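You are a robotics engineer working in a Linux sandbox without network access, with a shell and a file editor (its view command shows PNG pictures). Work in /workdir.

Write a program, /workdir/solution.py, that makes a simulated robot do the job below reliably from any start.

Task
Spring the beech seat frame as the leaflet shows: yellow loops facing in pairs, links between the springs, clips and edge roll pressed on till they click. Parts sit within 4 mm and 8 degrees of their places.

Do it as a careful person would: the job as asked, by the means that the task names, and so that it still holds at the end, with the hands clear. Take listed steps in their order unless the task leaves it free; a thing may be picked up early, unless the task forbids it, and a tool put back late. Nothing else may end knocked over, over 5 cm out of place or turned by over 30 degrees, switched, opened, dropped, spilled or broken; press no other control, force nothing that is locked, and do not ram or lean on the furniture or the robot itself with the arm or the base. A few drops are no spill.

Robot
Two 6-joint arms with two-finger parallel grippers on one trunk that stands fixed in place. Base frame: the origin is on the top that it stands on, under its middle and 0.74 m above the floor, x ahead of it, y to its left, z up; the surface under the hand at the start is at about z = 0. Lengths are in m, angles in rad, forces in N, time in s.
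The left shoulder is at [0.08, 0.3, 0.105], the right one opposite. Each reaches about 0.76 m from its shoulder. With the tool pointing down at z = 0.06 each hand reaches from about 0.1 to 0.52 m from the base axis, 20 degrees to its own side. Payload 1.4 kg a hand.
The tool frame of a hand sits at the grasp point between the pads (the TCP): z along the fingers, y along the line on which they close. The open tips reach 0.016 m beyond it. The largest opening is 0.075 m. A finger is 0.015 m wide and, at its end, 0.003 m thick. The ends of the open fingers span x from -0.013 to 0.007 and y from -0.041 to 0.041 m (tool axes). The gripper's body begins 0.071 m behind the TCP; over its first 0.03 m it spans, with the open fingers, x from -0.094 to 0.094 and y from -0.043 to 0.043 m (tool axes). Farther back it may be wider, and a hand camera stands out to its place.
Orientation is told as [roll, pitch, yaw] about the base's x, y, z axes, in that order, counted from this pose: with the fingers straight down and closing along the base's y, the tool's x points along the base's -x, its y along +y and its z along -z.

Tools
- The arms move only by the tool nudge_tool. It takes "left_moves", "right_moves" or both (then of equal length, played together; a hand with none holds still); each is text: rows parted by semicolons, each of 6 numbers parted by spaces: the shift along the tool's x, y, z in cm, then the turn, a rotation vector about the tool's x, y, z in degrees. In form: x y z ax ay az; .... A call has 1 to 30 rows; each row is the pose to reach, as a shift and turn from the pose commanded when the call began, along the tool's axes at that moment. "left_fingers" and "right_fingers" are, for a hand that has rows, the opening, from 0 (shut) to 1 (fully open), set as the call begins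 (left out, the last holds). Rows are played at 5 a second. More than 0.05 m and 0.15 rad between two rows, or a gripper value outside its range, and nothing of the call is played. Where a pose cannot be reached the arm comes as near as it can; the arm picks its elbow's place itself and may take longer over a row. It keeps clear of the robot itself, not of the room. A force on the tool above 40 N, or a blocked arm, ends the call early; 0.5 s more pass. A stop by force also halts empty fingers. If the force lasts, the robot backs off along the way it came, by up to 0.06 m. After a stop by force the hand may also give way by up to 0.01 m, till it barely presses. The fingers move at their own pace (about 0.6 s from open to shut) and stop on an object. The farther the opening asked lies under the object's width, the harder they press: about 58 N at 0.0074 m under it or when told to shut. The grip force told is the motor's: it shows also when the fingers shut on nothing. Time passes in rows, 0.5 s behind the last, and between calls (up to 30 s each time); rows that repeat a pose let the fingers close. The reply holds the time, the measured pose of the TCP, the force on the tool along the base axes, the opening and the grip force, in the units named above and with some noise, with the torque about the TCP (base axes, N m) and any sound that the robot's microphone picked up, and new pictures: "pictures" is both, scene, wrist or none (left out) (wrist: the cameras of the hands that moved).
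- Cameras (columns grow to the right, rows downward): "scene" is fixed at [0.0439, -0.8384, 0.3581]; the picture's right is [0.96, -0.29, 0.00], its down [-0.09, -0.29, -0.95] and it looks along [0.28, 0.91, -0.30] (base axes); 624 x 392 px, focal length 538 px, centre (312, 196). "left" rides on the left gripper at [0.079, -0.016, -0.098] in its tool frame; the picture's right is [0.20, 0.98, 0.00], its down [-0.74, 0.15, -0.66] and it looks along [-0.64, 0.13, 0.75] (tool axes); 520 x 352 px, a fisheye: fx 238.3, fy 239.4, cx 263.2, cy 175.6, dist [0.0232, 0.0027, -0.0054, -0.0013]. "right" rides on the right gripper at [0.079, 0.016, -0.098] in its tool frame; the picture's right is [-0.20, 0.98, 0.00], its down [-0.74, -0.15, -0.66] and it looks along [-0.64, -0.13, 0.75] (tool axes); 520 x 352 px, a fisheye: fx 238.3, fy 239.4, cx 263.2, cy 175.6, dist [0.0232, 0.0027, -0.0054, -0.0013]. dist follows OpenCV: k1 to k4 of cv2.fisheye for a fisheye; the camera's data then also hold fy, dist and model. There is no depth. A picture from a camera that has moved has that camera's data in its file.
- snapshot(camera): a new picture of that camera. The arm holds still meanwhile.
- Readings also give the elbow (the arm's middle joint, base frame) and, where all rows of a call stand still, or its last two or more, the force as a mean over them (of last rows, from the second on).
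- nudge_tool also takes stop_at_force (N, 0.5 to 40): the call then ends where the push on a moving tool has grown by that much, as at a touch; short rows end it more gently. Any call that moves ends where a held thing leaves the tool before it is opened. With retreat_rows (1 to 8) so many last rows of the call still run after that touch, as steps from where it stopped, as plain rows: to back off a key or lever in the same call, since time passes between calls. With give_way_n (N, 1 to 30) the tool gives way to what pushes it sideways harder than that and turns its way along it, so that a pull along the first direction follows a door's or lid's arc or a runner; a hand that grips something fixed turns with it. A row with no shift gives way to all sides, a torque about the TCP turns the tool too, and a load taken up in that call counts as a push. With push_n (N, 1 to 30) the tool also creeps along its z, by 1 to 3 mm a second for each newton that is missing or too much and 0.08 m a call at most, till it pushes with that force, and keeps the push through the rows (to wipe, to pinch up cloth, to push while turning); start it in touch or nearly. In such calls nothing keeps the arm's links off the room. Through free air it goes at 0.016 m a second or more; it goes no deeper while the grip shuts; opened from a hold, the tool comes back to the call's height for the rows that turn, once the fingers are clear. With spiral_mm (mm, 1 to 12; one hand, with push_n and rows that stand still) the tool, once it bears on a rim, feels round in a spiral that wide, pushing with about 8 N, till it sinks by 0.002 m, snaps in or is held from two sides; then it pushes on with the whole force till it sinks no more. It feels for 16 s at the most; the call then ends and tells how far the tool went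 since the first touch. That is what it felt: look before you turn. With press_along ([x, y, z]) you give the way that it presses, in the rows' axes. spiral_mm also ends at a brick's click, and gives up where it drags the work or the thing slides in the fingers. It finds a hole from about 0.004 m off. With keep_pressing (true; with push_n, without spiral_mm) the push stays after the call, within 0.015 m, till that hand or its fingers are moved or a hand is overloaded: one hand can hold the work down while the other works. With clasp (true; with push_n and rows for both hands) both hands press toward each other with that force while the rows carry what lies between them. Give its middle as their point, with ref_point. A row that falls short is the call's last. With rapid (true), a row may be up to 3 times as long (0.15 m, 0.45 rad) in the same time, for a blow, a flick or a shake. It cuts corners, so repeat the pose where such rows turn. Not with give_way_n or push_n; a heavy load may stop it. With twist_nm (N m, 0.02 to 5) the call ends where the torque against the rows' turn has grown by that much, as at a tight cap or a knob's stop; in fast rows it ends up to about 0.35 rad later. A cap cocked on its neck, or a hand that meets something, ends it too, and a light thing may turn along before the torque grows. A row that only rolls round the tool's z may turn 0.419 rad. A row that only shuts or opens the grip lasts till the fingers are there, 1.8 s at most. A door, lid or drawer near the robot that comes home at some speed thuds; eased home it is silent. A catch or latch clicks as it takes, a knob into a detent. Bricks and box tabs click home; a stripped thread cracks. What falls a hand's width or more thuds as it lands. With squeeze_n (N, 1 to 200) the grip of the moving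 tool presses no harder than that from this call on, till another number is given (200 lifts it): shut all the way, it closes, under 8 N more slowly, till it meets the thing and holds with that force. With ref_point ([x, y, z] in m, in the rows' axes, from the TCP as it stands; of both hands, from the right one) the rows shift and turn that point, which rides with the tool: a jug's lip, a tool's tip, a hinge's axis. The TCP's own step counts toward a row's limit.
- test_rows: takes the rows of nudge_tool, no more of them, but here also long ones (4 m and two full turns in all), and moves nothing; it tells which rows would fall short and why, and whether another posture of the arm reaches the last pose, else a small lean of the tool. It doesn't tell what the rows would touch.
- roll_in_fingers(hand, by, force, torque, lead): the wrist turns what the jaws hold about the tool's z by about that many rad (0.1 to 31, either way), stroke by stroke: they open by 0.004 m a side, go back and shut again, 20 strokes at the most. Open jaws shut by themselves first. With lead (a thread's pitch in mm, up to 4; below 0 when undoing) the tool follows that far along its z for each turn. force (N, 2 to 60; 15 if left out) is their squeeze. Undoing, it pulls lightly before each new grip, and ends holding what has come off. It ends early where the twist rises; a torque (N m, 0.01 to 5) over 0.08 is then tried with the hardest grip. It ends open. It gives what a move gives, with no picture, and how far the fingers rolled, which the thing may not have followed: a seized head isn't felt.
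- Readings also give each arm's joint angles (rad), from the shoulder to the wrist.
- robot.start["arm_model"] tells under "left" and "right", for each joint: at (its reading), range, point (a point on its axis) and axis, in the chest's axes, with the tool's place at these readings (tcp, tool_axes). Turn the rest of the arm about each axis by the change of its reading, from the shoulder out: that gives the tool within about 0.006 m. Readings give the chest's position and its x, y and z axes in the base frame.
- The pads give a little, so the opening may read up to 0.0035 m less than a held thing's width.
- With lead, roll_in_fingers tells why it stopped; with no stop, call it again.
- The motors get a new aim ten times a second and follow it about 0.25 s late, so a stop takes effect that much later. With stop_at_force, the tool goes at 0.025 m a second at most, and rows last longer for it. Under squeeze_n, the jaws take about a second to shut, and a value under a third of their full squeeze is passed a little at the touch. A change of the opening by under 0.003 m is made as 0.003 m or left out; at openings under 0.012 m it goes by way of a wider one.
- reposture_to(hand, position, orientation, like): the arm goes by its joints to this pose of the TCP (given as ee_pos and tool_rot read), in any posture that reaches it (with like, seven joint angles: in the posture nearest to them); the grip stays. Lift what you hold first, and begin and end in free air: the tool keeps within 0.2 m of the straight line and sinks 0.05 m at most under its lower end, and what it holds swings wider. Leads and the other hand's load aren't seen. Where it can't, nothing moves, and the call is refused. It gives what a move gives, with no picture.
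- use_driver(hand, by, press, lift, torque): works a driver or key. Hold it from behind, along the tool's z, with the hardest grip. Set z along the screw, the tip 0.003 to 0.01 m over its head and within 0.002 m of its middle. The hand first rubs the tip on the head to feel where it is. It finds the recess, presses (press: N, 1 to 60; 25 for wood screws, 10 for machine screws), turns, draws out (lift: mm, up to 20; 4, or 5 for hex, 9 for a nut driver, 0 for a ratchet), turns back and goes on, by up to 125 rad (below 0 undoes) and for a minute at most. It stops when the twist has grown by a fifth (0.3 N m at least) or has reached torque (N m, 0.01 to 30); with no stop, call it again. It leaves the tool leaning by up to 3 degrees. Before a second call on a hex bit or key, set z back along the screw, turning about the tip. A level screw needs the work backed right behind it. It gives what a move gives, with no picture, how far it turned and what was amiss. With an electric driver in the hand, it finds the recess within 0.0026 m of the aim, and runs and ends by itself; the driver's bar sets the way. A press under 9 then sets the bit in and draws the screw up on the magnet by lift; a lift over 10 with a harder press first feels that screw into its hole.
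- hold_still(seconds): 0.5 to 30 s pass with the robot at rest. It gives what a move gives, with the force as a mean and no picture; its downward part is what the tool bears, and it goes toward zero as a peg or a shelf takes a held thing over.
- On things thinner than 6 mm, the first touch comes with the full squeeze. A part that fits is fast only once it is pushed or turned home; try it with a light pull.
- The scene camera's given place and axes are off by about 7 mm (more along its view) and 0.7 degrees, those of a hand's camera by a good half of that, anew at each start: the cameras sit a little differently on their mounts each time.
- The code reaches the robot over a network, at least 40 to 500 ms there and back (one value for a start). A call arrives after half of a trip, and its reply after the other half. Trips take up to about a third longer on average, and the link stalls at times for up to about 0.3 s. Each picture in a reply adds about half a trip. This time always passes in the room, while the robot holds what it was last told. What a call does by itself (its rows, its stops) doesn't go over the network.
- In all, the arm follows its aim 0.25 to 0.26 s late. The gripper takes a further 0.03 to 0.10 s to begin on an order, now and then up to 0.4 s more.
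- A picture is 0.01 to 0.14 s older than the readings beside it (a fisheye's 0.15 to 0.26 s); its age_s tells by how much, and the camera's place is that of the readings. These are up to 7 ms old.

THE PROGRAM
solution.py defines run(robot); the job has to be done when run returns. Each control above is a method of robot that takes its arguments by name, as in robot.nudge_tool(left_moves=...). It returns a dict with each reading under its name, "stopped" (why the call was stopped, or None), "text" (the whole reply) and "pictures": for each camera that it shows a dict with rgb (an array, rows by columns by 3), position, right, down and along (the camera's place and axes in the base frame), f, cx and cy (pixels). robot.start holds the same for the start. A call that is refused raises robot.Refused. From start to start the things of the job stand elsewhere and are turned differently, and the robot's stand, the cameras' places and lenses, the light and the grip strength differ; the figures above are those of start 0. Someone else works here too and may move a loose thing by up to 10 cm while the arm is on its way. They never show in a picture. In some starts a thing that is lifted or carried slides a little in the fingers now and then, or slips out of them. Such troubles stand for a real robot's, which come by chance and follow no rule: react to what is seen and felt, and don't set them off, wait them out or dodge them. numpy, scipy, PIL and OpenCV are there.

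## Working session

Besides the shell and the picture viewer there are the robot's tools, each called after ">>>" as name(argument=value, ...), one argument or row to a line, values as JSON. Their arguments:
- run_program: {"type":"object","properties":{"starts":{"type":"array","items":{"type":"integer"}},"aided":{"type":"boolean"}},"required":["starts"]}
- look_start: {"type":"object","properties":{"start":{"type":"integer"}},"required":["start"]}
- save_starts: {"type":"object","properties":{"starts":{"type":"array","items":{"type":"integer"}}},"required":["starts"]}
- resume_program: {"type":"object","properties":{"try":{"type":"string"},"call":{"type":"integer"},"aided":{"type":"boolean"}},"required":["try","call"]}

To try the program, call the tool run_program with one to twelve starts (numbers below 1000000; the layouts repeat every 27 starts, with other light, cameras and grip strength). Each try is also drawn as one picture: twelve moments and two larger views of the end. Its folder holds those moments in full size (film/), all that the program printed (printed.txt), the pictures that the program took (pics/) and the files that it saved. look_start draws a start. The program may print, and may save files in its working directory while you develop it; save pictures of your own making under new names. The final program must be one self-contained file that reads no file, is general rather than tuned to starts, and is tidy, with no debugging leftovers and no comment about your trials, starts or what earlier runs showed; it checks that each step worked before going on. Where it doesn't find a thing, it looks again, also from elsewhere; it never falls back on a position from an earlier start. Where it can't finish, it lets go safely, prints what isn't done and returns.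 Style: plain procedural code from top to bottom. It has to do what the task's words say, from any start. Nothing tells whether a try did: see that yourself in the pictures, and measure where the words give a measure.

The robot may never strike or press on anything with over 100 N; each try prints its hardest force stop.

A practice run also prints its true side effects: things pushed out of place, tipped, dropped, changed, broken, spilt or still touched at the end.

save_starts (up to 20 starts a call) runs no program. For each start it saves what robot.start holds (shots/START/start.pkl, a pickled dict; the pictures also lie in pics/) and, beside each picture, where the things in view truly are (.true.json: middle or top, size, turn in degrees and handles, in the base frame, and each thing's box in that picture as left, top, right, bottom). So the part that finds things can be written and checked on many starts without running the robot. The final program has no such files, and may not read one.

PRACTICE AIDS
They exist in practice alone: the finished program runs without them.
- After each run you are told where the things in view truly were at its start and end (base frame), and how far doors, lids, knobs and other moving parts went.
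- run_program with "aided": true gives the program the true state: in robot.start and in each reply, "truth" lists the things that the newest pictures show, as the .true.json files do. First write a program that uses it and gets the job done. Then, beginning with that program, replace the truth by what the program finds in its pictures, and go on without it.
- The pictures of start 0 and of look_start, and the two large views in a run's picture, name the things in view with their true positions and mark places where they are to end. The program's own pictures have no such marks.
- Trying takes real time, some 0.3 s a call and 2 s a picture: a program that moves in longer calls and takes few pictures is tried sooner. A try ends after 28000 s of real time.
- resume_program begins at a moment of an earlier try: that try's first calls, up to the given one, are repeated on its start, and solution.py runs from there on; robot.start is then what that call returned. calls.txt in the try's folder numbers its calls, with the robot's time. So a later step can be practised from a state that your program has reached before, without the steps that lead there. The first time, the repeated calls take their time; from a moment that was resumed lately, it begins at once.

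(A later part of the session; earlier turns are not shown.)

```bash
cd /workdir && cat src/a_geom.py src/d_calib.py; ./final.sh tmp/final.py; wc tmp/final.py; awk 'length>135{print FILENAME": "FNR": "length}' tmp/final.py; cat > tmp/unused.py <<'EOF'
import ast,re,sys,collections
src=open('tmp/final.py').read(); t=ast.parse(src)
loads=collections.Counter(n.id for n in ast.walk(t) if isinstance(n,ast.Name) and isinstance(n.ctx,ast.Load))
for n in t.body:
    names=[n.name] if isinstance(n,ast.FunctionDef) else [x.id for x in ast.walk(n) if isinstance(x,ast.Name) and isinstance(x.ctx,ast.Store)] if isinstance(n,ast.Assign) else [a.asname or a.name for a in n.names] if isinstance(n,(ast.Import,ast.ImportFrom)) else []
    for x in names:
        if not loads[x]: print('unused top',x)
for f in t.body:
    if isinstance(f,ast.FunctionDef):
        L={n.id for n in ast.walk(f) if isinstance(n,ast.Name) and isinstance(n.ctx,ast.Load)}
        S={n.id for n in ast.walk(f) if isinstance(n,ast.Name) and isinstance(n.ctx,ast.Store)}|{a.arg for a in f.args.args}
        for x in S-L-{'_'}: print('unused local',f.name,x)
keys=set(k.arg for n in ast.walk(t) if isinstance(n,ast.Call) and getattr(n.func,'id','')=='dict' for k in n.keywords if k.arg)
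for k in keys:
    if "'%s'"%k not in src: print('key never read',k)
EOF
python3 tmp/unused.py
```

```text
"""Springs a beech seat frame: zigzag springs, clips, links and the edge roll, in the leaflet's order.

The hand cameras survey the table, and the frame serves as a gauge for the arms' errors. Every part is looked at from close by
before it is taken, and together with its seat before it is let go. Clips and the roll are pressed till they are heard to click.
"""
from itertools import islice, product

import cv2
import numpy as np
from scipy.optimize import linear_sum_assignment
from scipy.spatial.transform import Rotation

# ---------------------------------------------------------------- poses

SIDES = ('left', 'right')
UP = np.array([0.0, 0.0, 1.0])


def opposite(side):
    return SIDES[1 - SIDES.index(side)]


def shift(x=0.0, y=0.0, z=0.0):
    pose = np.eye(4)
    pose[:3, 3] = x, y, z
    return pose


def turn(axis, angle):
    """Rotation about axis 0, 1 or 2."""
    pose = np.eye(4)
    i, j = (axis + 1) % 3, (axis + 2) % 3
    pose[i, i] = pose[j, j] = np.cos(angle)
    pose[j, i] = np.sin(angle)
    pose[i, j] = -pose[j, i]
    return pose


def flat(x, y, yaw, z=0.0):
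    return shift(x, y, z) @ turn(2, yaw)


def inv(pose):
    out = np.eye(4)
    out[:3, :3] = pose[:3, :3].T
    out[:3, 3] = -pose[:3, :3].T @ pose[:3, 3]
    return out


def from_vector(v):
    """Pose from a shift and a rotation vector."""
    pose = shift(*v[:3])
    pose[:3, :3] = cv2.Rodrigues(np.array(v[3:], float))[0]
    return pose


def from_vectors(vectors):
    poses = np.tile(np.eye(4), (len(vectors), 1, 1))
    poses[:, :3, 3], poses[:, :3, :3] = vectors[:, :3], Rotation.from_rotvec(vectors[:, 3:]).as_matrix()
    return poses


def to_vector(pose):
    return np.r_[pose[:3, 3], Rotation.from_matrix(pose[:3, :3]).as_rotvec()]


def apply(pose, points):
    return points @ pose[:3, :3].T + pose[:3, 3]


def yaw_of(pose):
    return np.arctan2(pose[1, 0], pose[0, 0])


def wrap(angle, period=2 * np.pi):
    return (angle + period / 2) % period - period / 2


def length(v):
    return np.linalg.norm(v, axis=-1)


def unit(v):
    return v / np.maximum(length(v), 1e-12)[..., None]


# ---------------------------------------------------------------- arm kinematics

MIRROR = {'left': -1, 'right': 1}
BASE = {'left': np.array([0.06, 0.3, 0.105]), 'right': np.array([0.06, -0.3, 0.105])}
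JOINT_LOW = np.array([-2.583, -1.536, 0.035, -1.536, 0.035, -2.059])
JOINT_HIGH = np.array([3.019, 2.059, 3.054, 1.536, 3.107, 2.059])
UPPER_ARM, FOREARM, ELBOW_BEND = 0.264, np.hypot(0.245, 0.06), np.arctan2(0.06, 0.245)
WRIST_TO_TCP = np.array([0.044, 0.0, 0.166])
TOOL_DOWN = np.diag([-1.0, 1.0, -1.0, 1.0])


def chain(side, q):
    """Point and axis of each joint, and the pose of the TCP."""
    m = MIRROR[side]
    steps = ((BASE[side], 2, m, q[0]), ((0.02, 0, 0), 1, 1, q[1]), ((0, 0, UPPER_ARM), 1, 1, q[2]),
             ((-0.06, 0, 0.245), 1, 1, q[3]), ((0, 0, 0.074), 0, m, q[4] - np.pi / 2), ((0, 0, 0), 2, m, q[5]))
    pose, points, axes = np.eye(4), [], []
    for offset, axis, sign, angle in steps:
        pose = pose @ shift(*offset) @ turn(axis, sign * angle)
        points.append(pose[:3, 3])
        axes.append(sign * pose[:3, axis])
    return np.array(points), np.array(axes), pose @ shift(*WRIST_TO_TCP)


def forward(side, q):
    return chain(side, q)[2]


def jacobian(side, q):
    points, axes, tcp = chain(side, q)
    return np.c_[np.cross(axes, tcp[:3, 3] - points), axes].T


def inverse(side, tcp):
    """Joint angles for one TCP pose or a stack of them; the elbow comes out straight where the arm is too short."""
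    m = MIRROR[side]
    x, y, z = np.moveaxis(tcp[..., :3, 3] - tcp[..., :3, :3] @ WRIST_TO_TCP - BASE[side], -1, 0)
    heading = np.arctan2(y, x)
    cos, sin = np.cos(heading)[..., None], np.sin(heading)[..., None]
    radial, across = cos * tcp[..., 0, :3] + sin * tcp[..., 1, :3], cos * tcp[..., 1, :3] - sin * tcp[..., 0, :3]
    pitch = np.arctan2(radial[..., 2], tcp[..., 2, 2]) % (2 * np.pi)
    out, up = np.hypot(x, y) - 0.02 - 0.074 * np.sin(pitch), z - 0.074 * np.cos(pitch)
    bend = np.arccos(np.clip((out ** 2 + up ** 2 - UPPER_ARM ** 2 - FOREARM ** 2) / (2 * UPPER_ARM * FOREARM), -1, 1))
    shoulder = np.arctan2(out, up) - np.arctan2(FOREARM * np.sin(bend), UPPER_ARM + FOREARM * np.cos(bend))
    elbow = bend + ELBOW_BEND
    return np.stack([m * heading, shoulder, elbow, pitch - shoulder - elbow,
                     np.pi / 2 - m * np.arcsin(np.clip(across[..., 2], -1, 1)),
                     m * np.arctan2(across[..., 0], across[..., 1])], axis=-1)


# ---------------------------------------------------------------- where the hands truly are

# One Kalman filter holds, for each arm, six joint offsets and the errors of its base and its tool,
# and then the frame's x, y and yaw.
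ARM_ERRORS = {'left': slice(0, 18), 'right': slice(18, 36)}
ARM_SPREAD = [0.04] * 6 + [0.012] * 3 + [0.02] * 3 + [0.001] * 3 + [0.005] * 3
BELIEF = dict(mean=np.zeros(39), covariance=np.diag(np.square(ARM_SPREAD * 2 + [1.0] * 3)))
ARMS = {side: dict(sag=np.zeros(6)) for side in SIDES}


def arm_errors(side, mean):
    errors = mean[ARM_ERRORS[side]]
    return errors[:6], shift(*BASE[side]) @ from_vector(errors[6:12]) @ shift(*-BASE[side]), from_vector(errors[12:])


def true_tool(side, q, mean=None):
    """Pose of the TCP at these joint readings."""
    offsets, base, tool = arm_errors(side, BELIEF['mean'] if mean is None else mean)
    return base @ forward(side, q + offsets) @ tool


def joints_for(side, tools):
    """Joint readings at which the TCP truly has these poses."""
    offsets, base, tool = arm_errors(side, BELIEF['mean'])
    return inverse(side, inv(base) @ tools @ inv(tool)) - offsets


def joint_range(side):
    """The readings between which the joints can move."""
    offsets = BELIEF['mean'][ARM_ERRORS[side]][:6]
    return JOINT_LOW + np.maximum(-offsets - 0.035, 0), JOINT_HIGH - np.maximum(offsets - 0.035, 0)


def margin(side, tools):
    """How far the arm stays from its joint stops and from a stretched elbow at these poses (rad)."""
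    q, (low, high) = joints_for(side, tools), joint_range(side)
    return np.minimum(np.minimum(q - low, high - q).min(-1), q[..., 2] - ELBOW_BEND - 0.2)


def frame_pose():
    return flat(*BELIEF['mean'][-3:])


def doubt_frame(metres, radians):
    BELIEF['covariance'][-3:, -3:] += np.diag(np.square([metres, metres, radians]))


def doubt_arm(side):
    BELIEF['covariance'][ARM_ERRORS[side], ARM_ERRORS[side]] += np.diag(np.square(ARM_SPREAD)) * 0.01


def aim(view):
    """Give a view its camera's pose by the present belief."""
    view['tool'] = true_tool(view['side'], view['q'])
    view['camera'] = view['tool'] @ ARMS[view['side']]['mount']
    return view


def learn(view, found):
    """Update the belief from a fit of the frame about the camera; False where it doesn't agree."""
    side, seen = view['side'], inv(view['camera']) @ found['pose']
    noise = found['covariance'] + np.diag(np.square([0.0005] * 3 + [0.002] * 3))
    prior, covariance = BELIEF['mean'], BELIEF['covariance']
    mean = prior
    for _ in range(3):
        misses = np.array([to_vector(seen @ inv(flat(*m[-3:])) @ true_tool(side, view['q'], m) @ ARMS[side]['mount'])
                           for m in np.r_[[mean], mean + 1e-5 * np.eye(39)]])
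        slopes = (misses[1:] - misses[0]).T / 1e-5
        surprise, weights = slopes @ (mean - prior) - misses[0], np.linalg.inv(slopes @ covariance @ slopes.T + noise)
        gain = covariance @ slopes.T @ weights
        mean = prior + gain @ surprise
    log('learn', side, 'chi %.1f' % (surprise @ weights @ surprise), 'share %.2f' % found['share'], found['seen'])  # dev
    if surprise @ weights @ surprise > 45:
        return False
    BELIEF.update(mean=mean, covariance=covariance - gain @ slopes @ covariance)
    return True
 1811 10905 86544 tmp/final.py
unused top run
```

>>> run_program(
  starts=[214,215,216,217,218,219,220,221,222,223,224,225],
)

```text
start 214: the program ran to its end; ended at 1073 s after 431 calls; force stops 0; side effects: none; picture: runs/055_start214/film.png
truly, at the start (base frame, m): beech seat frame middle [0.416, 0.112, 0.022], turned -85.0 degrees; zigzag spring middle [0.262, 0.439, 0.01], turned 5.0 degrees; zigzag spring middle [0.353, 0.42, 0.01], turned 1.0 degrees; zigzag spring middle [0.431, 0.439, 0.01], turned -2.0 degrees; zigzag spring middle [0.549, 0.439, 0.01], turned 4.0 degrees; spring link middle [0.433, -0.222, 0.01], turned -80.0 degrees; spring link middle [0.413, -0.342, 0.01], turned -113.0 degrees; spring link middle [0.591, -0.218, 0.01], turned -93.0 degrees; spring link middle [0.526, -0.254, 0.01], turned 75.0 degrees; spring clip middle [0.262, -0.241, 0.019], turned -83.0 degrees; spring clip middle [0.268, -0.286, 0.019], turned -83.0 degrees; spring clip middle [0.273, -0.332, 0.019], turned -83.0 degrees; spring clip middle [0.278, -0.378, 0.019], turned -83.0 degrees; spring clip middle [0.318, -0.234, 0.019], turned -83.0 degrees; spring clip middle [0.323, -0.28, 0.019],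 turned -83.0 degrees; spring clip middle [0.329, -0.326, 0.019], turned -83.0 degrees
truly, at the end (base frame, m): beech seat frame middle [0.416, 0.112, 0.022], turned -85.0 degrees; zigzag spring middle [0.422, 0.143, 0.038], turned 94.0 degrees; zigzag spring middle [0.418, 0.206, 0.038], turned -85.0 degrees; zigzag spring middle [0.427, 0.082, 0.038], turned -85.0 degrees; zigzag spring middle [0.432, 0.021, 0.038], turned 95.0 degrees; spring link middle [0.399, 0.11, 0.048], turned -85.0 degrees; spring link middle [0.429, 0.052, 0.048], turned -85.0 degrees; spring link middle [0.45, 0.116, 0.048], turned -85.0 degrees; spring link middle [0.42, 0.175, 0.048], turned -86.0 degrees; spring clip middle [0.533, 0.153, 0.031], turned -85.0 degrees; spring clip middle [0.528, 0.214, 0.031], turned -85.0 degrees; spring clip middle [0.319, 0.073, 0.031], turned -85.0 degrees; spring clip middle [0.314, 0.135, 0.031], turned -85.0 degrees; spring clip middle [0.538, 0.091, 0.031], turned -85.0 degrees; spring clip middle [0.308, 0.196, 0.031], turned 95.0 degrees; spring clip middle [0.324, 0.011, 0.031], turned -85.0 degrees

start 215: the program ran to its end; ended at 2233 s after 893 calls; force stops 2, the hardest at 41 N; side effects: none; picture: runs/055_start215/film.png
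truly, at the start (base frame, m): beech seat frame middle [0.309, 0.076, 0.022], turned -84.0 degrees; zigzag spring middle [0.199, 0.403, 0.01], turned -5.0 degrees; zigzag spring middle [0.284, 0.4, 0.01], turned 4.0 degrees; zigzag spring middle [0.356, 0.434, 0.01], turned 2.0 degrees; zigzag spring middle [0.439, 0.406, 0.01], turned 7.0 degrees; spring link middle [0.343, -0.262, 0.01], turned -84.0 degrees; spring link middle [0.367, -0.363, 0.01], turned -59.0 degrees; spring link middle [0.437, -0.249, 0.01], turned -78.0 degrees; spring link middle [0.497, -0.303, 0.01], turned -85.0 degrees; spring clip middle [0.182, -0.316, 0.019], turned -69.0 degrees; spring clip middle [0.198, -0.359, 0.019], turned -69.0 degrees; spring clip middle [0.215, -0.402, 0.019], turned -69.0 degrees; spring clip middle [0.252, -0.286, 0.019], turned -50.0 degrees; spring clip middle [0.251, -0.338, 0.019], turned -69.0 degrees; spring clip middle [0.267, -0.381, 0.019], turned -69.0 degrees; edge roll middle [0.414, -0.155, 0.013], turned 7.0 degrees
truly, at the end (base frame, m): beech seat frame middle [0.309, 0.076, 0.022], turned -84.0 degrees; zigzag spring middle [0.321, 0.047, 0.038], turned -84.0 degrees; zigzag spring middle [0.316, 0.108, 0.038], turned 96.0 degrees; zigzag spring middle [0.31, 0.172, 0.038], turned -85.0 degrees; zigzag spring middle [0.328, -0.015, 0.038], turned 96.0 degrees; spring link middle [0.343, -0.262, 0.01], turned -84.0 degrees; spring link middle [0.367, -0.363, 0.01], turned -59.0 degrees; spring link middle [0.437, -0.249, 0.01], turned -78.0 degrees; spring link middle [0.497, -0.303, 0.01], turned -85.0 degrees; spring clip middle [0.432, 0.057, 0.031], turned 95.0 degrees; spring clip middle [0.206, 0.096, 0.031], turned 96.0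 degrees; spring clip middle [0.2, -0.358, 0.019], turned 110.0 degrees; spring clip middle [0.216, -0.402, 0.019], turned -69.0 degrees; spring clip middle [0.419, 0.18, 0.031], turned -84.0 degrees; spring clip middle [0.209, 0.173, 0.044], turned -96.0 degrees; spring clip middle [0.252, -0.339, 0.019], turned -69.0 degrees
Not done: the clip at x = -0.093, y = -0.110 on the frame.
Not done: the clip at x = -0.031, y = 0.110 on the frame.
Not done: the clip at x = 0.031, y = -0.110 on the frame.
Not done: the clip at x = 0.093, y = -0.110 on the frame.
Not done: the clip at x = 0.093, y = 0.110 on the frame.
Not done: the link at x = -0.062, y = 0.000 on the frame.
Not done: the link at x = 0.062, y = 0.000 on the frame.
Not done: the link at x = 0.000, y = -0.025 on the frame.
Not done: the link at x = 0.000, y = 0.025 on the frame.
Not done: the edge roll at x = 0.000, y = -0.146 on the frame.

start 216: the program ran to its end; ended at 978 s after 371 calls; force stops 0; side effects: none; picture: runs/055_start216/film.png
truly, at the start (base frame, m): beech seat frame middle [0.32, 0.131, 0.022], turned 102.0 degrees; zigzag spring middle [0.255, 0.474, 0.01], turned -8.0 degrees; zigzag spring middle [0.339, 0.472, 0.01], turned 0.0 degrees; zigzag spring middle [0.431, 0.491, 0.01], turned -179.0 degrees; zigzag spring middle [0.503, 0.458, 0.01], turned -2.0 degrees; spring link middle [0.356, -0.218, 0.01], turned -91.0 degrees; spring link middle [0.413, -0.17, 0.01], turned -102.0 degrees; spring link middle [0.471, -0.177, 0.01], turned -76.0 degrees; spring link middle [0.548, -0.21, 0.01], turned 174.0 degrees; spring clip middle [0.242, -0.203, 0.019], turned -91.0 degrees; spring clip middle [0.241, -0.249, 0.019], turned -91.0 degrees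; spring clip middle [0.24, -0.295, 0.019], turned -91.0 degrees; spring clip middle [0.24, -0.341, 0.019], turned -91.0 degrees; spring clip middle [0.298, -0.204, 0.019], turned -91.0 degrees; spring clip middle [0.297, -0.25, 0.019], turned -91.0 degrees; spring clip middle [0.296, -0.296, 0.019], turned -91.0 degrees
truly, at the end (base frame, m): beech seat frame middle [0.32, 0.131, 0.022], turned 102.0 degrees; zigzag spring middle [0.304, 0.159, 0.038], turned 102.0 degrees; zigzag spring middle [0.317, 0.099, 0.038], turned -79.0 degrees; zigzag spring middle [0.329, 0.039, 0.038], turned 102.0 degrees; zigzag spring middle [0.291, 0.22, 0.038], turned -79.0 degrees; spring link middle [0.334, 0.133, 0.048], turned -78.0 degrees; spring link middle [0.323, 0.069, 0.048], turned -78.0 degrees; spring link middle [0.287, 0.125, 0.048], turned -78.0 degrees; spring link middle [0.298, 0.19, 0.048], turned -78.0 degrees; spring clip middle [0.412, 0.182, 0.031], turned -78.0 degrees; spring clip middle [0.424, 0.121, 0.031], turned -78.0 degrees; spring clip middle [0.208, 0.076, 0.031], turned -78.0 degrees; spring clip middle [0.183, 0.198, 0.031], turned 102.0 degrees; spring clip middle [0.399, 0.242, 0.031], turned -78.0 degrees; spring clip middle [0.221, 0.016, 0.031], turned -78.0 degrees; spring clip middle [0.437, 0.06, 0.031], turned -78.0 degrees

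start 217: the program ran to its end; ended at 1111 s after 420 calls; force stops 0; side effects: none; picture: runs/055_start217/film.png
truly, at the start (base frame, m): beech seat frame middle [0.319, 0.194, 0.022], turned 0.0 degrees; zigzag spring middle [0.142, 0.558, 0.01], turned -28.0 degrees; zigzag spring middle [0.318, 0.569, 0.01], turned -30.0 degrees; zigzag spring middle [0.435, 0.607, 0.01], turned 0.0 degrees; zigzag spring middle [0.557, 0.591, 0.01], turned -5.0 degrees; spring link middle [0.427, -0.071, 0.01], turned 103.0 degrees; spring link middle [0.443, -0.211, 0.01], turned -123.0 degrees; spring link middle [0.566, -0.114, 0.01], turned 27.0 degrees; spring link middle [0.489, -0.097, 0.01], turned -86.0 degrees; spring clip middle [0.209, -0.061, 0.019], turned -79.0 degrees; spring clip middle [0.218, -0.106, 0.019], turned -79.0 degrees; spring clip middle [0.227, -0.151, 0.019], turned -79.0 degrees; spring clip middle [0.236, -0.196, 0.019], turned -79.0 degrees; spring clip middle [0.264, -0.05, 0.019], turned -79.0 degrees; spring clip middle [0.273, -0.095, 0.019], turned -79.0 degrees; spring clip middle [0.282, -0.14, 0.019], turned -79.0 degrees
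truly, at the end (base frame, m): beech seat frame middle [0.319, 0.194, 0.022], turned 0.0 degrees; zigzag spring middle [0.226, 0.204, 0.038], turned 0.0 degrees; zigzag spring middle [0.349, 0.203, 0.038], turned 0.0 degrees; zigzag spring middle [0.412, 0.204, 0.038], turned 180.0 degrees; zigzag spring middle [0.289, 0.203, 0.038], turned 179.0 degrees; spring link middle [0.38, 0.204, 0.048], turned -179.0 degrees; spring link middle [0.257, 0.204, 0.048], turned 178.0 degrees; spring link middle [0.32, 0.228, 0.048], turned 180.0 degrees; spring link middle [0.318, 0.178, 0.048], turned 179.0 degrees; spring clip middle [0.288, 0.314, 0.031], turned 0.0 degrees; spring clip middle [0.226, 0.315, 0.031], turned -1.0 degrees; spring clip middle [0.287, 0.094, 0.031], turned 0.0 degrees; spring clip middle [0.225, 0.094, 0.031], turned 0.0 degrees; spring clip middle [0.411, 0.093, 0.031], turned 180.0 degrees; spring clip middle [0.412, 0.314, 0.031], turned 0.0 degrees; spring clip middle [0.35, 0.314, 0.031], turned 0.0 degrees

start 218: the program ran to its end; ended at 1077 s after 425 calls; force stops 0; side effects: none; picture: runs/055_start218/film.png
truly, at the start (base frame, m): beech seat frame middle [0.357, 0.053, 0.022], turned -91.0 degrees; zigzag spring middle [0.216, 0.365, 0.01], turned -7.0 degrees; zigzag spring middle [0.303, 0.374, 0.01], turned 2.0 degrees; zigzag spring middle [0.393, 0.375, 0.01], turned -9.0 degrees; zigzag spring middle [0.484, 0.408, 0.01], turned 2.0 degrees; spring link middle [0.399, -0.253, 0.01], turned -60.0 degrees; spring link middle [0.345, -0.4, 0.01], turned 41.0 degrees; spring link middle [0.478, -0.305, 0.01], turned 117.0 degrees; spring link middle [0.542, -0.28, 0.01], turned -53.0 degrees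; spring clip middle [0.19, -0.272, 0.019], turned -89.0 degrees; spring clip middle [0.191, -0.318, 0.019], turned -89.0 degrees; spring clip middle [0.192, -0.364, 0.019], turned -89.0 degrees; spring clip middle [0.193, -0.41, 0.019], turned -89.0 degrees; spring clip middle [0.246, -0.271, 0.019], turned -89.0 degrees; spring clip middle [0.247, -0.317, 0.019], turned -89.0 degrees; spring clip middle [0.248, -0.363, 0.019], turned -89.0 degrees
truly, at the end (base frame, m): beech seat frame middle [0.357, 0.053, 0.022], turned -91.0 degrees; zigzag spring middle [0.368, 0.083, 0.038], turned 89.0 degrees; zigzag spring middle [0.368, 0.145, 0.038], turned -91.0 degrees; zigzag spring middle [0.368, 0.023, 0.038], turned -91.0 degrees; zigzag spring middle [0.366, -0.041, 0.038], turned 89.0 degrees; spring link middle [0.369, 0.115, 0.048], turned 89.0 degrees; spring link middle [0.343, 0.053, 0.048], turned 89.0 degrees; spring link middle [0.367, -0.009, 0.048], turned -90.0 degrees; spring link middle [0.392, 0.052, 0.048], turned 89.0 degrees; spring clip middle [0.476, -0.042, 0.031], turned 89.0 degrees; spring clip middle [0.478, 0.082, 0.031], turned 89.0 degrees; spring clip middle [0.257, 0.085, 0.031], turned 89.0 degrees; spring clip middle [0.258, 0.147, 0.031], turned 89.0 degrees; spring clip middle [0.479, 0.144, 0.031], turned -91.0 degrees; spring clip middle [0.256, -0.039, 0.031], turned -91.0 degrees; spring clip middle [0.256, 0.023, 0.031], turned -90.0 degrees

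start 219: the program ran to its end; ended at 1087 s after 426 calls; force stops 0; side effects: none; picture: runs/055_start219/film.png
truly, at the start (base frame, m): beech seat frame middle [0.345, 0.027, 0.022], turned -91.0 degrees; zigzag spring middle [0.153, 0.339, 0.01], turned 0.0 degrees; zigzag spring middle [0.299, 0.374, 0.01], turned 12.0 degrees; zigzag spring middle [0.397, 0.348, 0.01], turned -5.0 degrees; zigzag spring middle [0.498, 0.416, 0.01], turned 8.0 degrees; spring link middle [0.367, -0.301, 0.01], turned 156.0 degrees; spring link middle [0.555, -0.373, 0.01], turned -88.0 degrees; spring link middle [0.596, -0.237, 0.01], turned -85.0 degrees; spring link middle [0.493, -0.283, 0.01], turned -68.0 degrees; spring clip middle [0.208, -0.269, 0.019], turned -111.0 degrees; spring clip middle [0.192, -0.312, 0.019], turned -111.0 degrees; spring clip middle [0.176, -0.355, 0.019], turned -111.0 degrees; spring clip middle [0.159, -0.398, 0.019], turned -111.0 degrees; spring clip middle [0.261, -0.289, 0.019], turned -111.0 degrees; spring clip middle [0.244, -0.332, 0.019], turned -111.0 degrees; spring clip middle [0.228, -0.375, 0.019], turned -111.0 degrees
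truly, at the end (base frame, m): beech seat frame middle [0.344, 0.027, 0.022], turned -91.0 degrees; zigzag spring middle [0.353, 0.057, 0.038], turned 90.0 degrees; zigzag spring middle [0.356, 0.118, 0.038], turned -91.0 degrees; zigzag spring middle [0.353, -0.005, 0.038], turned -91.0 degrees; zigzag spring middle [0.353, -0.067, 0.038], turned 89.0 degrees; spring link middle [0.354, 0.088, 0.048], turned -91.0 degrees; spring link middle [0.329, 0.027, 0.048], turned 90.0 degrees; spring link middle [0.377, 0.026, 0.048], turned -90.0 degrees; spring link middle [0.352, -0.036, 0.048], turned 90.0 degrees; spring clip middle [0.465, 0.119, 0.031], turned -91.0 degrees; spring clip middle [0.244, 0.059, 0.031], turned 90.0 degrees; spring clip middle [0.244, -0.003, 0.031], turned 90.0 degrees; spring clip middle [0.245, 0.121, 0.031], turned 90.0 degrees; spring clip middle [0.243, -0.065, 0.031], turned -90.0 degrees; spring clip middle [0.464, -0.067, 0.031], turned -90.0 degrees; spring clip middle [0.464, -0.005, 0.031], turned 90.0 degrees

start 220: the program ran to its end; ended at 1182 s after 457 calls; force stops 0; side effects: none; picture: runs/055_start220/film.png
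truly, at the start (base frame, m): beech seat frame middle [0.393, 0.124, 0.022], turned -3.0 degrees; zigzag spring middle [0.252, 0.439, 0.01], turned -7.0 degrees; zigzag spring middle [0.339, 0.417, 0.01], turned -4.0 degrees; zigzag spring middle [0.421, 0.419, 0.01], turned -2.0 degrees; zigzag spring middle [0.588, 0.502, 0.01], turned 13.0 degrees; spring link middle [0.416, -0.241, 0.01], turned -54.0 degrees; spring link middle [0.399, -0.354, 0.01], turned -122.0 degrees; spring link middle [0.618, -0.207, 0.01], turned 148.0 degrees; spring link middle [0.547, -0.286, 0.01], turned -77.0 degrees; spring clip middle [0.195, -0.245, 0.019], turned -71.0 degrees; spring clip middle [0.21, -0.288, 0.019], turned -71.0 degrees; spring clip middle [0.225, -0.332, 0.019], turned -71.0 degrees; spring clip middle [0.24, -0.375, 0.019], turned -71.0 degrees; spring clip middle [0.248, -0.226, 0.019], turned -71.0 degrees; spring clip middle [0.263, -0.27, 0.019], turned -71.0 degrees; spring clip middle [0.278, -0.313, 0.019], turned -71.0 degrees
truly, at the end (base frame, m): beech seat frame middle [0.393, 0.124, 0.022], turned -3.0 degrees; zigzag spring middle [0.303, 0.139, 0.038], turned -3.0 degrees; zigzag spring middle [0.424, 0.133, 0.038], turned -3.0 degrees; zigzag spring middle [0.363, 0.135, 0.038], turned 178.0 degrees; zigzag spring middle [0.486, 0.13, 0.038], turned 177.0 degrees; spring link middle [0.394, 0.159, 0.048], turned -3.0 degrees; spring link middle [0.333, 0.137, 0.048], turned 171.0 degrees; spring link middle [0.455, 0.13, 0.048], turned -3.0 degrees; spring link middle [0.392, 0.11, 0.048], turned -3.0 degrees; spring clip middle [0.43, 0.243, 0.031], turned 177.0 degrees; spring clip middle [0.492, 0.24, 0.031], turned -3.0 degrees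; spring clip middle [0.481, 0.02, 0.031], turned -3.0 degrees; spring clip middle [0.419, 0.023, 0.031], turned -3.0 degrees; spring clip middle [0.368, 0.246, 0.031], turned -3.0 degrees; spring clip middle [0.306, 0.249, 0.031], turned 177.0 degrees; spring clip middle [0.357, 0.026, 0.031], turned -3.0 degrees

start 221: the program ran to its end; ended at 975 s after 375 calls; force stops 0; side effects: none; picture: runs/055_start221/film.png
truly, at the start (base frame, m): beech seat frame middle [0.396, 0.119, 0.022], turned -95.0 degrees; zigzag spring middle [0.163, 0.387, 0.01], turned 178.0 degrees; zigzag spring middle [0.325, 0.493, 0.01], turned -17.0 degrees; zigzag spring middle [0.419, 0.465, 0.01], turned 0.0 degrees; zigzag spring middle [0.519, 0.465, 0.01], turned 10.0 degrees; spring link middle [0.45, -0.188, 0.01], turned -77.0 degrees; spring link middle [0.437, -0.274, 0.01], turned -94.0 degrees; spring link middle [0.507, -0.198, 0.01], turned -78.0 degrees; spring link middle [0.578, -0.213, 0.01], turned 3.0 degrees; spring clip middle [0.307, -0.161, 0.019], turned -128.0 degrees; spring clip middle [0.279, -0.197, 0.019], turned -128.0 degrees; spring clip middle [0.25, -0.233, 0.019], turned -128.0 degrees; spring clip middle [0.222, -0.269, 0.019], turned -128.0 degrees; spring clip middle [0.351, -0.196, 0.019], turned -128.0 degrees; spring clip middle [0.323, -0.232, 0.019], turned -128.0 degrees; spring clip middle [0.294, -0.268, 0.019], turned -128.0 degrees
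truly, at the end (base frame, m): beech seat frame middle [0.396, 0.119, 0.022], turned -95.0 degrees; zigzag spring middle [0.4, 0.025, 0.038], turned 85.0 degrees; zigzag spring middle [0.403, 0.088, 0.038], turned -95.0 degrees; zigzag spring middle [0.413, 0.21, 0.038], turned -95.0 degrees; zigzag spring middle [0.408, 0.146, 0.038], turned 85.0 degrees; spring link middle [0.431, 0.114, 0.048], turned -95.0 degrees; spring link middle [0.41, 0.178, 0.048], turned 86.0 degrees; spring link middle [0.381, 0.119, 0.048], turned -94.0 degrees; spring link middle [0.401, 0.056, 0.048], turned 86.0 degrees; spring clip middle [0.518, 0.14, 0.031], turned -96.0 degrees; spring clip middle [0.513, 0.078, 0.031], turned -95.0 degrees; spring clip middle [0.303, 0.219, 0.031], turned -95.0 degrees; spring clip middle [0.299, 0.157, 0.031], turned 85.0 degrees; spring clip middle [0.523, 0.202, 0.031], turned -95.0 degrees; spring clip middle [0.289, 0.034, 0.031], turned -94.0 degrees; spring clip middle [0.508, 0.016, 0.031], turned -94.0 degrees

start 222: the program ran to its end; ended at 1149 s after 424 calls; force stops 0; side effects: none; picture: runs/055_start222/film.png
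truly, at the start (base frame, m): beech seat frame middle [0.286, 0.267, 0.022], turned -88.0 degrees; zigzag spring middle [0.167, 0.593, 0.01], turned 12.0 degrees; zigzag spring middle [0.268, 0.588, 0.01], turned 7.0 degrees; zigzag spring middle [0.36, 0.574, 0.01], turned 3.0 degrees; zigzag spring middle [0.444, 0.567, 0.01], turned -1.0 degrees; spring link middle [0.346, -0.059, 0.01], turned -113.0 degrees; spring link middle [0.336, -0.204, 0.01], turned -102.0 degrees; spring link middle [0.563, -0.067, 0.01], turned 40.0 degrees; spring link middle [0.44, -0.122, 0.01], turned -133.0 degrees; spring clip middle [0.19, -0.049, 0.019], turned -113.0 degrees; spring clip middle [0.172, -0.091, 0.019], turned -113.0 degrees; spring clip middle [0.154, -0.133, 0.019], turned -113.0 degrees; spring clip middle [0.136, -0.176, 0.019], turned -113.0 degrees; spring clip middle [0.242, -0.071, 0.019], turned -113.0 degrees; spring clip middle [0.223, -0.113, 0.019], turned -113.0 degrees; spring clip middle [0.205, -0.156, 0.019], turned -113.0 degrees
truly, at the end (base frame, m): beech seat frame middle [0.316, 0.281, 0.022], turned -83.0 degrees; zigzag spring middle [0.314, 0.374, 0.038], turned -83.0 degrees; zigzag spring middle [0.329, 0.251, 0.038], turned -83.0 degrees; zigzag spring middle [0.337, 0.191, 0.038], turned 97.0 degrees; zigzag spring middle [0.322, 0.312, 0.038], turned 97.0 degrees; spring link middle [0.318, 0.343, 0.048], turned -82.0 degrees; spring link middle [0.334, 0.221, 0.048], turned -83.0 degrees; spring link middle [0.3, 0.279, 0.048], turned 97.0 degrees; spring link middle [0.35, 0.285, 0.048], turned -83.0 degrees; spring clip middle [0.205, 0.361, 0.031], turned 97.0 degrees; spring clip middle [0.228, 0.176, 0.031], turned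 -82.0 degrees; spring clip middle [0.22, 0.237, 0.031], turned -83.0 degrees; spring clip middle [0.424, 0.388, 0.031], turned -83.0 degrees; spring clip middle [0.432, 0.326, 0.031], turned -83.0 degrees; spring clip middle [0.439, 0.265, 0.031], turned -83.0 degrees; spring clip middle [0.213, 0.299, 0.031], turned -83.0 degrees

start 223: the program ran to its end; ended at 1173 s after 413 calls; force stops 0; side effects: none; picture: runs/055_start223/film.png
truly, at the start (base frame, m): beech seat frame middle [0.367, 0.252, 0.022], turned -93.0 degrees; zigzag spring middle [0.209, 0.589, 0.01], turned 5.0 degrees; zigzag spring middle [0.319, 0.564, 0.01], turned -20.0 degrees; zigzag spring middle [0.432, 0.594, 0.01], turned 2.0 degrees; zigzag spring middle [0.6, 0.654, 0.01], turned 14.0 degrees; spring link middle [0.359, -0.099, 0.01], turned -75.0 degrees; spring link middle [0.531, -0.188, 0.01], turned -94.0 degrees; spring link middle [0.563, -0.05, 0.01], turned 132.0 degrees; spring link middle [0.427, -0.223, 0.01], turned -48.0 degrees; spring clip middle [0.22, -0.162, 0.019], turned -64.0 degrees; spring clip middle [0.24, -0.203, 0.019], turned -64.0 degrees; spring clip middle [0.251, -0.096, 0.019], turned -64.0 degrees; spring clip middle [0.271, -0.138, 0.019], turned -64.0 degrees; spring clip middle [0.291, -0.179, 0.019], turned -64.0 degrees; edge roll middle [0.355, 0.035, 0.013], turned -3.0 degrees; clip block middle [0.235, -0.129, 0.01], turned -64.0 degrees
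truly, at the end (base frame, m): beech seat frame middle [0.367, 0.252, 0.022], turned -93.0 degrees; zigzag spring middle [0.383, 0.345, 0.038], turned -93.0 degrees; zigzag spring middle [0.375, 0.221, 0.038], turned -94.0 degrees; zigzag spring middle [0.38, 0.282, 0.038], turned 86.0 degrees; zigzag spring middle [0.372, 0.16, 0.038], turned 86.0 degrees; spring link middle [0.382, 0.313, 0.048], turned 87.0 degrees; spring link middle [0.374, 0.191, 0.048], turned -94.0 degrees; spring link middle [0.403, 0.249, 0.048], turned 87.0 degrees; spring link middle [0.353, 0.254, 0.048], turned -93.0 degrees; spring clip middle [0.493, 0.338, 0.031], turned 87.0 degrees; spring clip middle [0.489, 0.276, 0.031], turned 87.0 degrees; spring clip middle [0.273, 0.351, 0.031], turned 86.0 degrees; spring clip middle [0.485, 0.214, 0.031], turned 87.0 degrees; spring clip middle [0.265, 0.228, 0.031], turned 87.0 degrees; spring clip middle [0.269, 0.289, 0.031], turned -94.0 degrees; spring clip middle [0.261, 0.166, 0.031], turned -94.0 degrees

start 224: the program ran to its end; ended at 1141 s after 400 calls; force stops 0; side effects: none; picture: runs/055_start224/film.png
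truly, at the start (base frame, m): beech seat frame middle [0.308, 0.037, 0.022], turned -84.0 degrees; zigzag spring middle [0.238, 0.393, 0.01], turned 15.0 degrees; zigzag spring middle [0.344, 0.386, 0.01], turned 3.0 degrees; zigzag spring middle [0.419, 0.365, 0.01], turned 0.0 degrees; zigzag spring middle [0.523, 0.351, 0.01], turned -7.0 degrees; spring link middle [0.446, -0.305, 0.01], turned -97.0 degrees; spring link middle [0.375, -0.411, 0.01], turned 108.0 degrees; spring link middle [0.397, -0.289, 0.01], turned -112.0 degrees; spring link middle [0.519, -0.388, 0.01], turned -77.0 degrees; spring clip middle [0.213, -0.276, 0.019], turned -116.0 degrees; spring clip middle [0.193, -0.317, 0.019], turned -116.0 degrees; spring clip middle [0.172, -0.358, 0.019], turned -116.0 degrees; spring clip middle [0.152, -0.4, 0.019], turned -116.0 degrees; spring clip middle [0.263, -0.301, 0.019], turned -116.0 degrees; spring clip middle [0.243, -0.342, 0.019], turned -116.0 degrees; spring clip middle [0.223, -0.383, 0.019], turned -116.0 degrees
truly, at the end (base frame, m): beech seat frame middle [0.308, 0.037, 0.022], turned -84.0 degrees; zigzag spring middle [0.315, 0.068, 0.038], turned 96.0 degrees; zigzag spring middle [0.308, 0.13, 0.038], turned -84.0 degrees; zigzag spring middle [0.322, 0.009, 0.038], turned -84.0 degrees; zigzag spring middle [0.328, -0.055, 0.038], turned 96.0 degrees; spring link middle [0.295, 0.035, 0.048], turned 96.0 degrees; spring link middle [0.312, 0.1, 0.048], turned -83.0 degrees; spring link middle [0.326, -0.023, 0.048], turned -85.0 degrees; spring link middle [0.344, 0.041, 0.048], turned 96.0 degrees; spring clip middle [0.424, 0.08, 0.031], turned -84.0 degrees; spring clip middle [0.437, -0.043, 0.031],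 turned 96.0 degrees; spring clip middle [0.198, 0.119, 0.031], turned 96.0 degrees; spring clip middle [0.218, -0.066, 0.031], turned 96.0 degrees; spring clip middle [0.205, 0.057, 0.031], turned -84.0 degrees; spring clip middle [0.418, 0.142, 0.031], turned -84.0 degrees; spring clip middle [0.211, -0.005, 0.031], turned -84.0 degrees

start 225: the program ran to its end; ended at 1020 s after 365 calls; force stops 0; side effects: none; picture: runs/055_start225/film.png
truly, at the start (base frame, m): beech seat frame middle [0.39, -0.184, 0.022], turned 95.0 degrees; zigzag spring middle [0.141, 0.053, 0.01], turned 24.0 degrees; zigzag spring middle [0.269, 0.174, 0.01], turned 0.0 degrees; zigzag spring middle [0.337, 0.129, 0.01], turned 0.0 degrees; zigzag spring middle [0.449, 0.168, 0.01], turned 16.0 degrees; spring link middle [0.402, -0.487, 0.01], turned -118.0 degrees; spring link middle [0.4, -0.632, 0.01], turned -80.0 degrees; spring link middle [0.479, -0.486, 0.01], turned -85.0 degrees; spring link middle [0.553, -0.509, 0.01], turned -60.0 degrees; spring clip middle [0.279, -0.474, 0.019], turned -117.0 degrees; spring clip middle [0.258, -0.515, 0.019], turned -117.0 degrees; spring clip middle [0.237, -0.556, 0.019], turned -117.0 degrees; spring clip middle [0.216, -0.597, 0.019], turned -117.0 degrees; spring clip middle [0.329, -0.499, 0.019], turned -117.0 degrees; spring clip middle [0.308, -0.54, 0.019], turned -117.0 degrees; spring clip middle [0.287, -0.581, 0.019], turned -117.0 degrees
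truly, at the end (base frame, m): beech seat frame middle [0.376, -0.185, 0.022], turned 92.0 degrees; zigzag spring middle [0.369, -0.277, 0.038], turned 92.0 degrees; zigzag spring middle [0.364, -0.155, 0.038], turned 92.0 degrees; zigzag spring middle [0.367, -0.216, 0.038], turned -88.0 degrees; zigzag spring middle [0.363, -0.093, 0.038], turned -88.0 degrees; spring link middle [0.369, -0.246, 0.048], turned 93.0 degrees; spring link middle [0.364, -0.125, 0.048], turned 92.0 degrees; spring link middle [0.341, -0.187, 0.048], turned 92.0 degrees; spring link middle [0.389, -0.185, 0.048], turned 92.0 degrees; spring clip middle [0.259, -0.282, 0.031], turned -88.0 degrees; spring clip middle [0.257, -0.22, 0.031], turned -88.0 degrees; spring clip middle [0.255, -0.158, 0.031], turned -88.0 degrees; spring clip middle [0.253, -0.096, 0.031], turned -89.0 degrees; spring clip middle [0.48, -0.274, 0.031], turned -88.0 degrees; spring clip middle [0.475, -0.15, 0.031], turned -88.0 degrees; spring clip middle [0.477, -0.212, 0.031], turned -88.0 degrees
```

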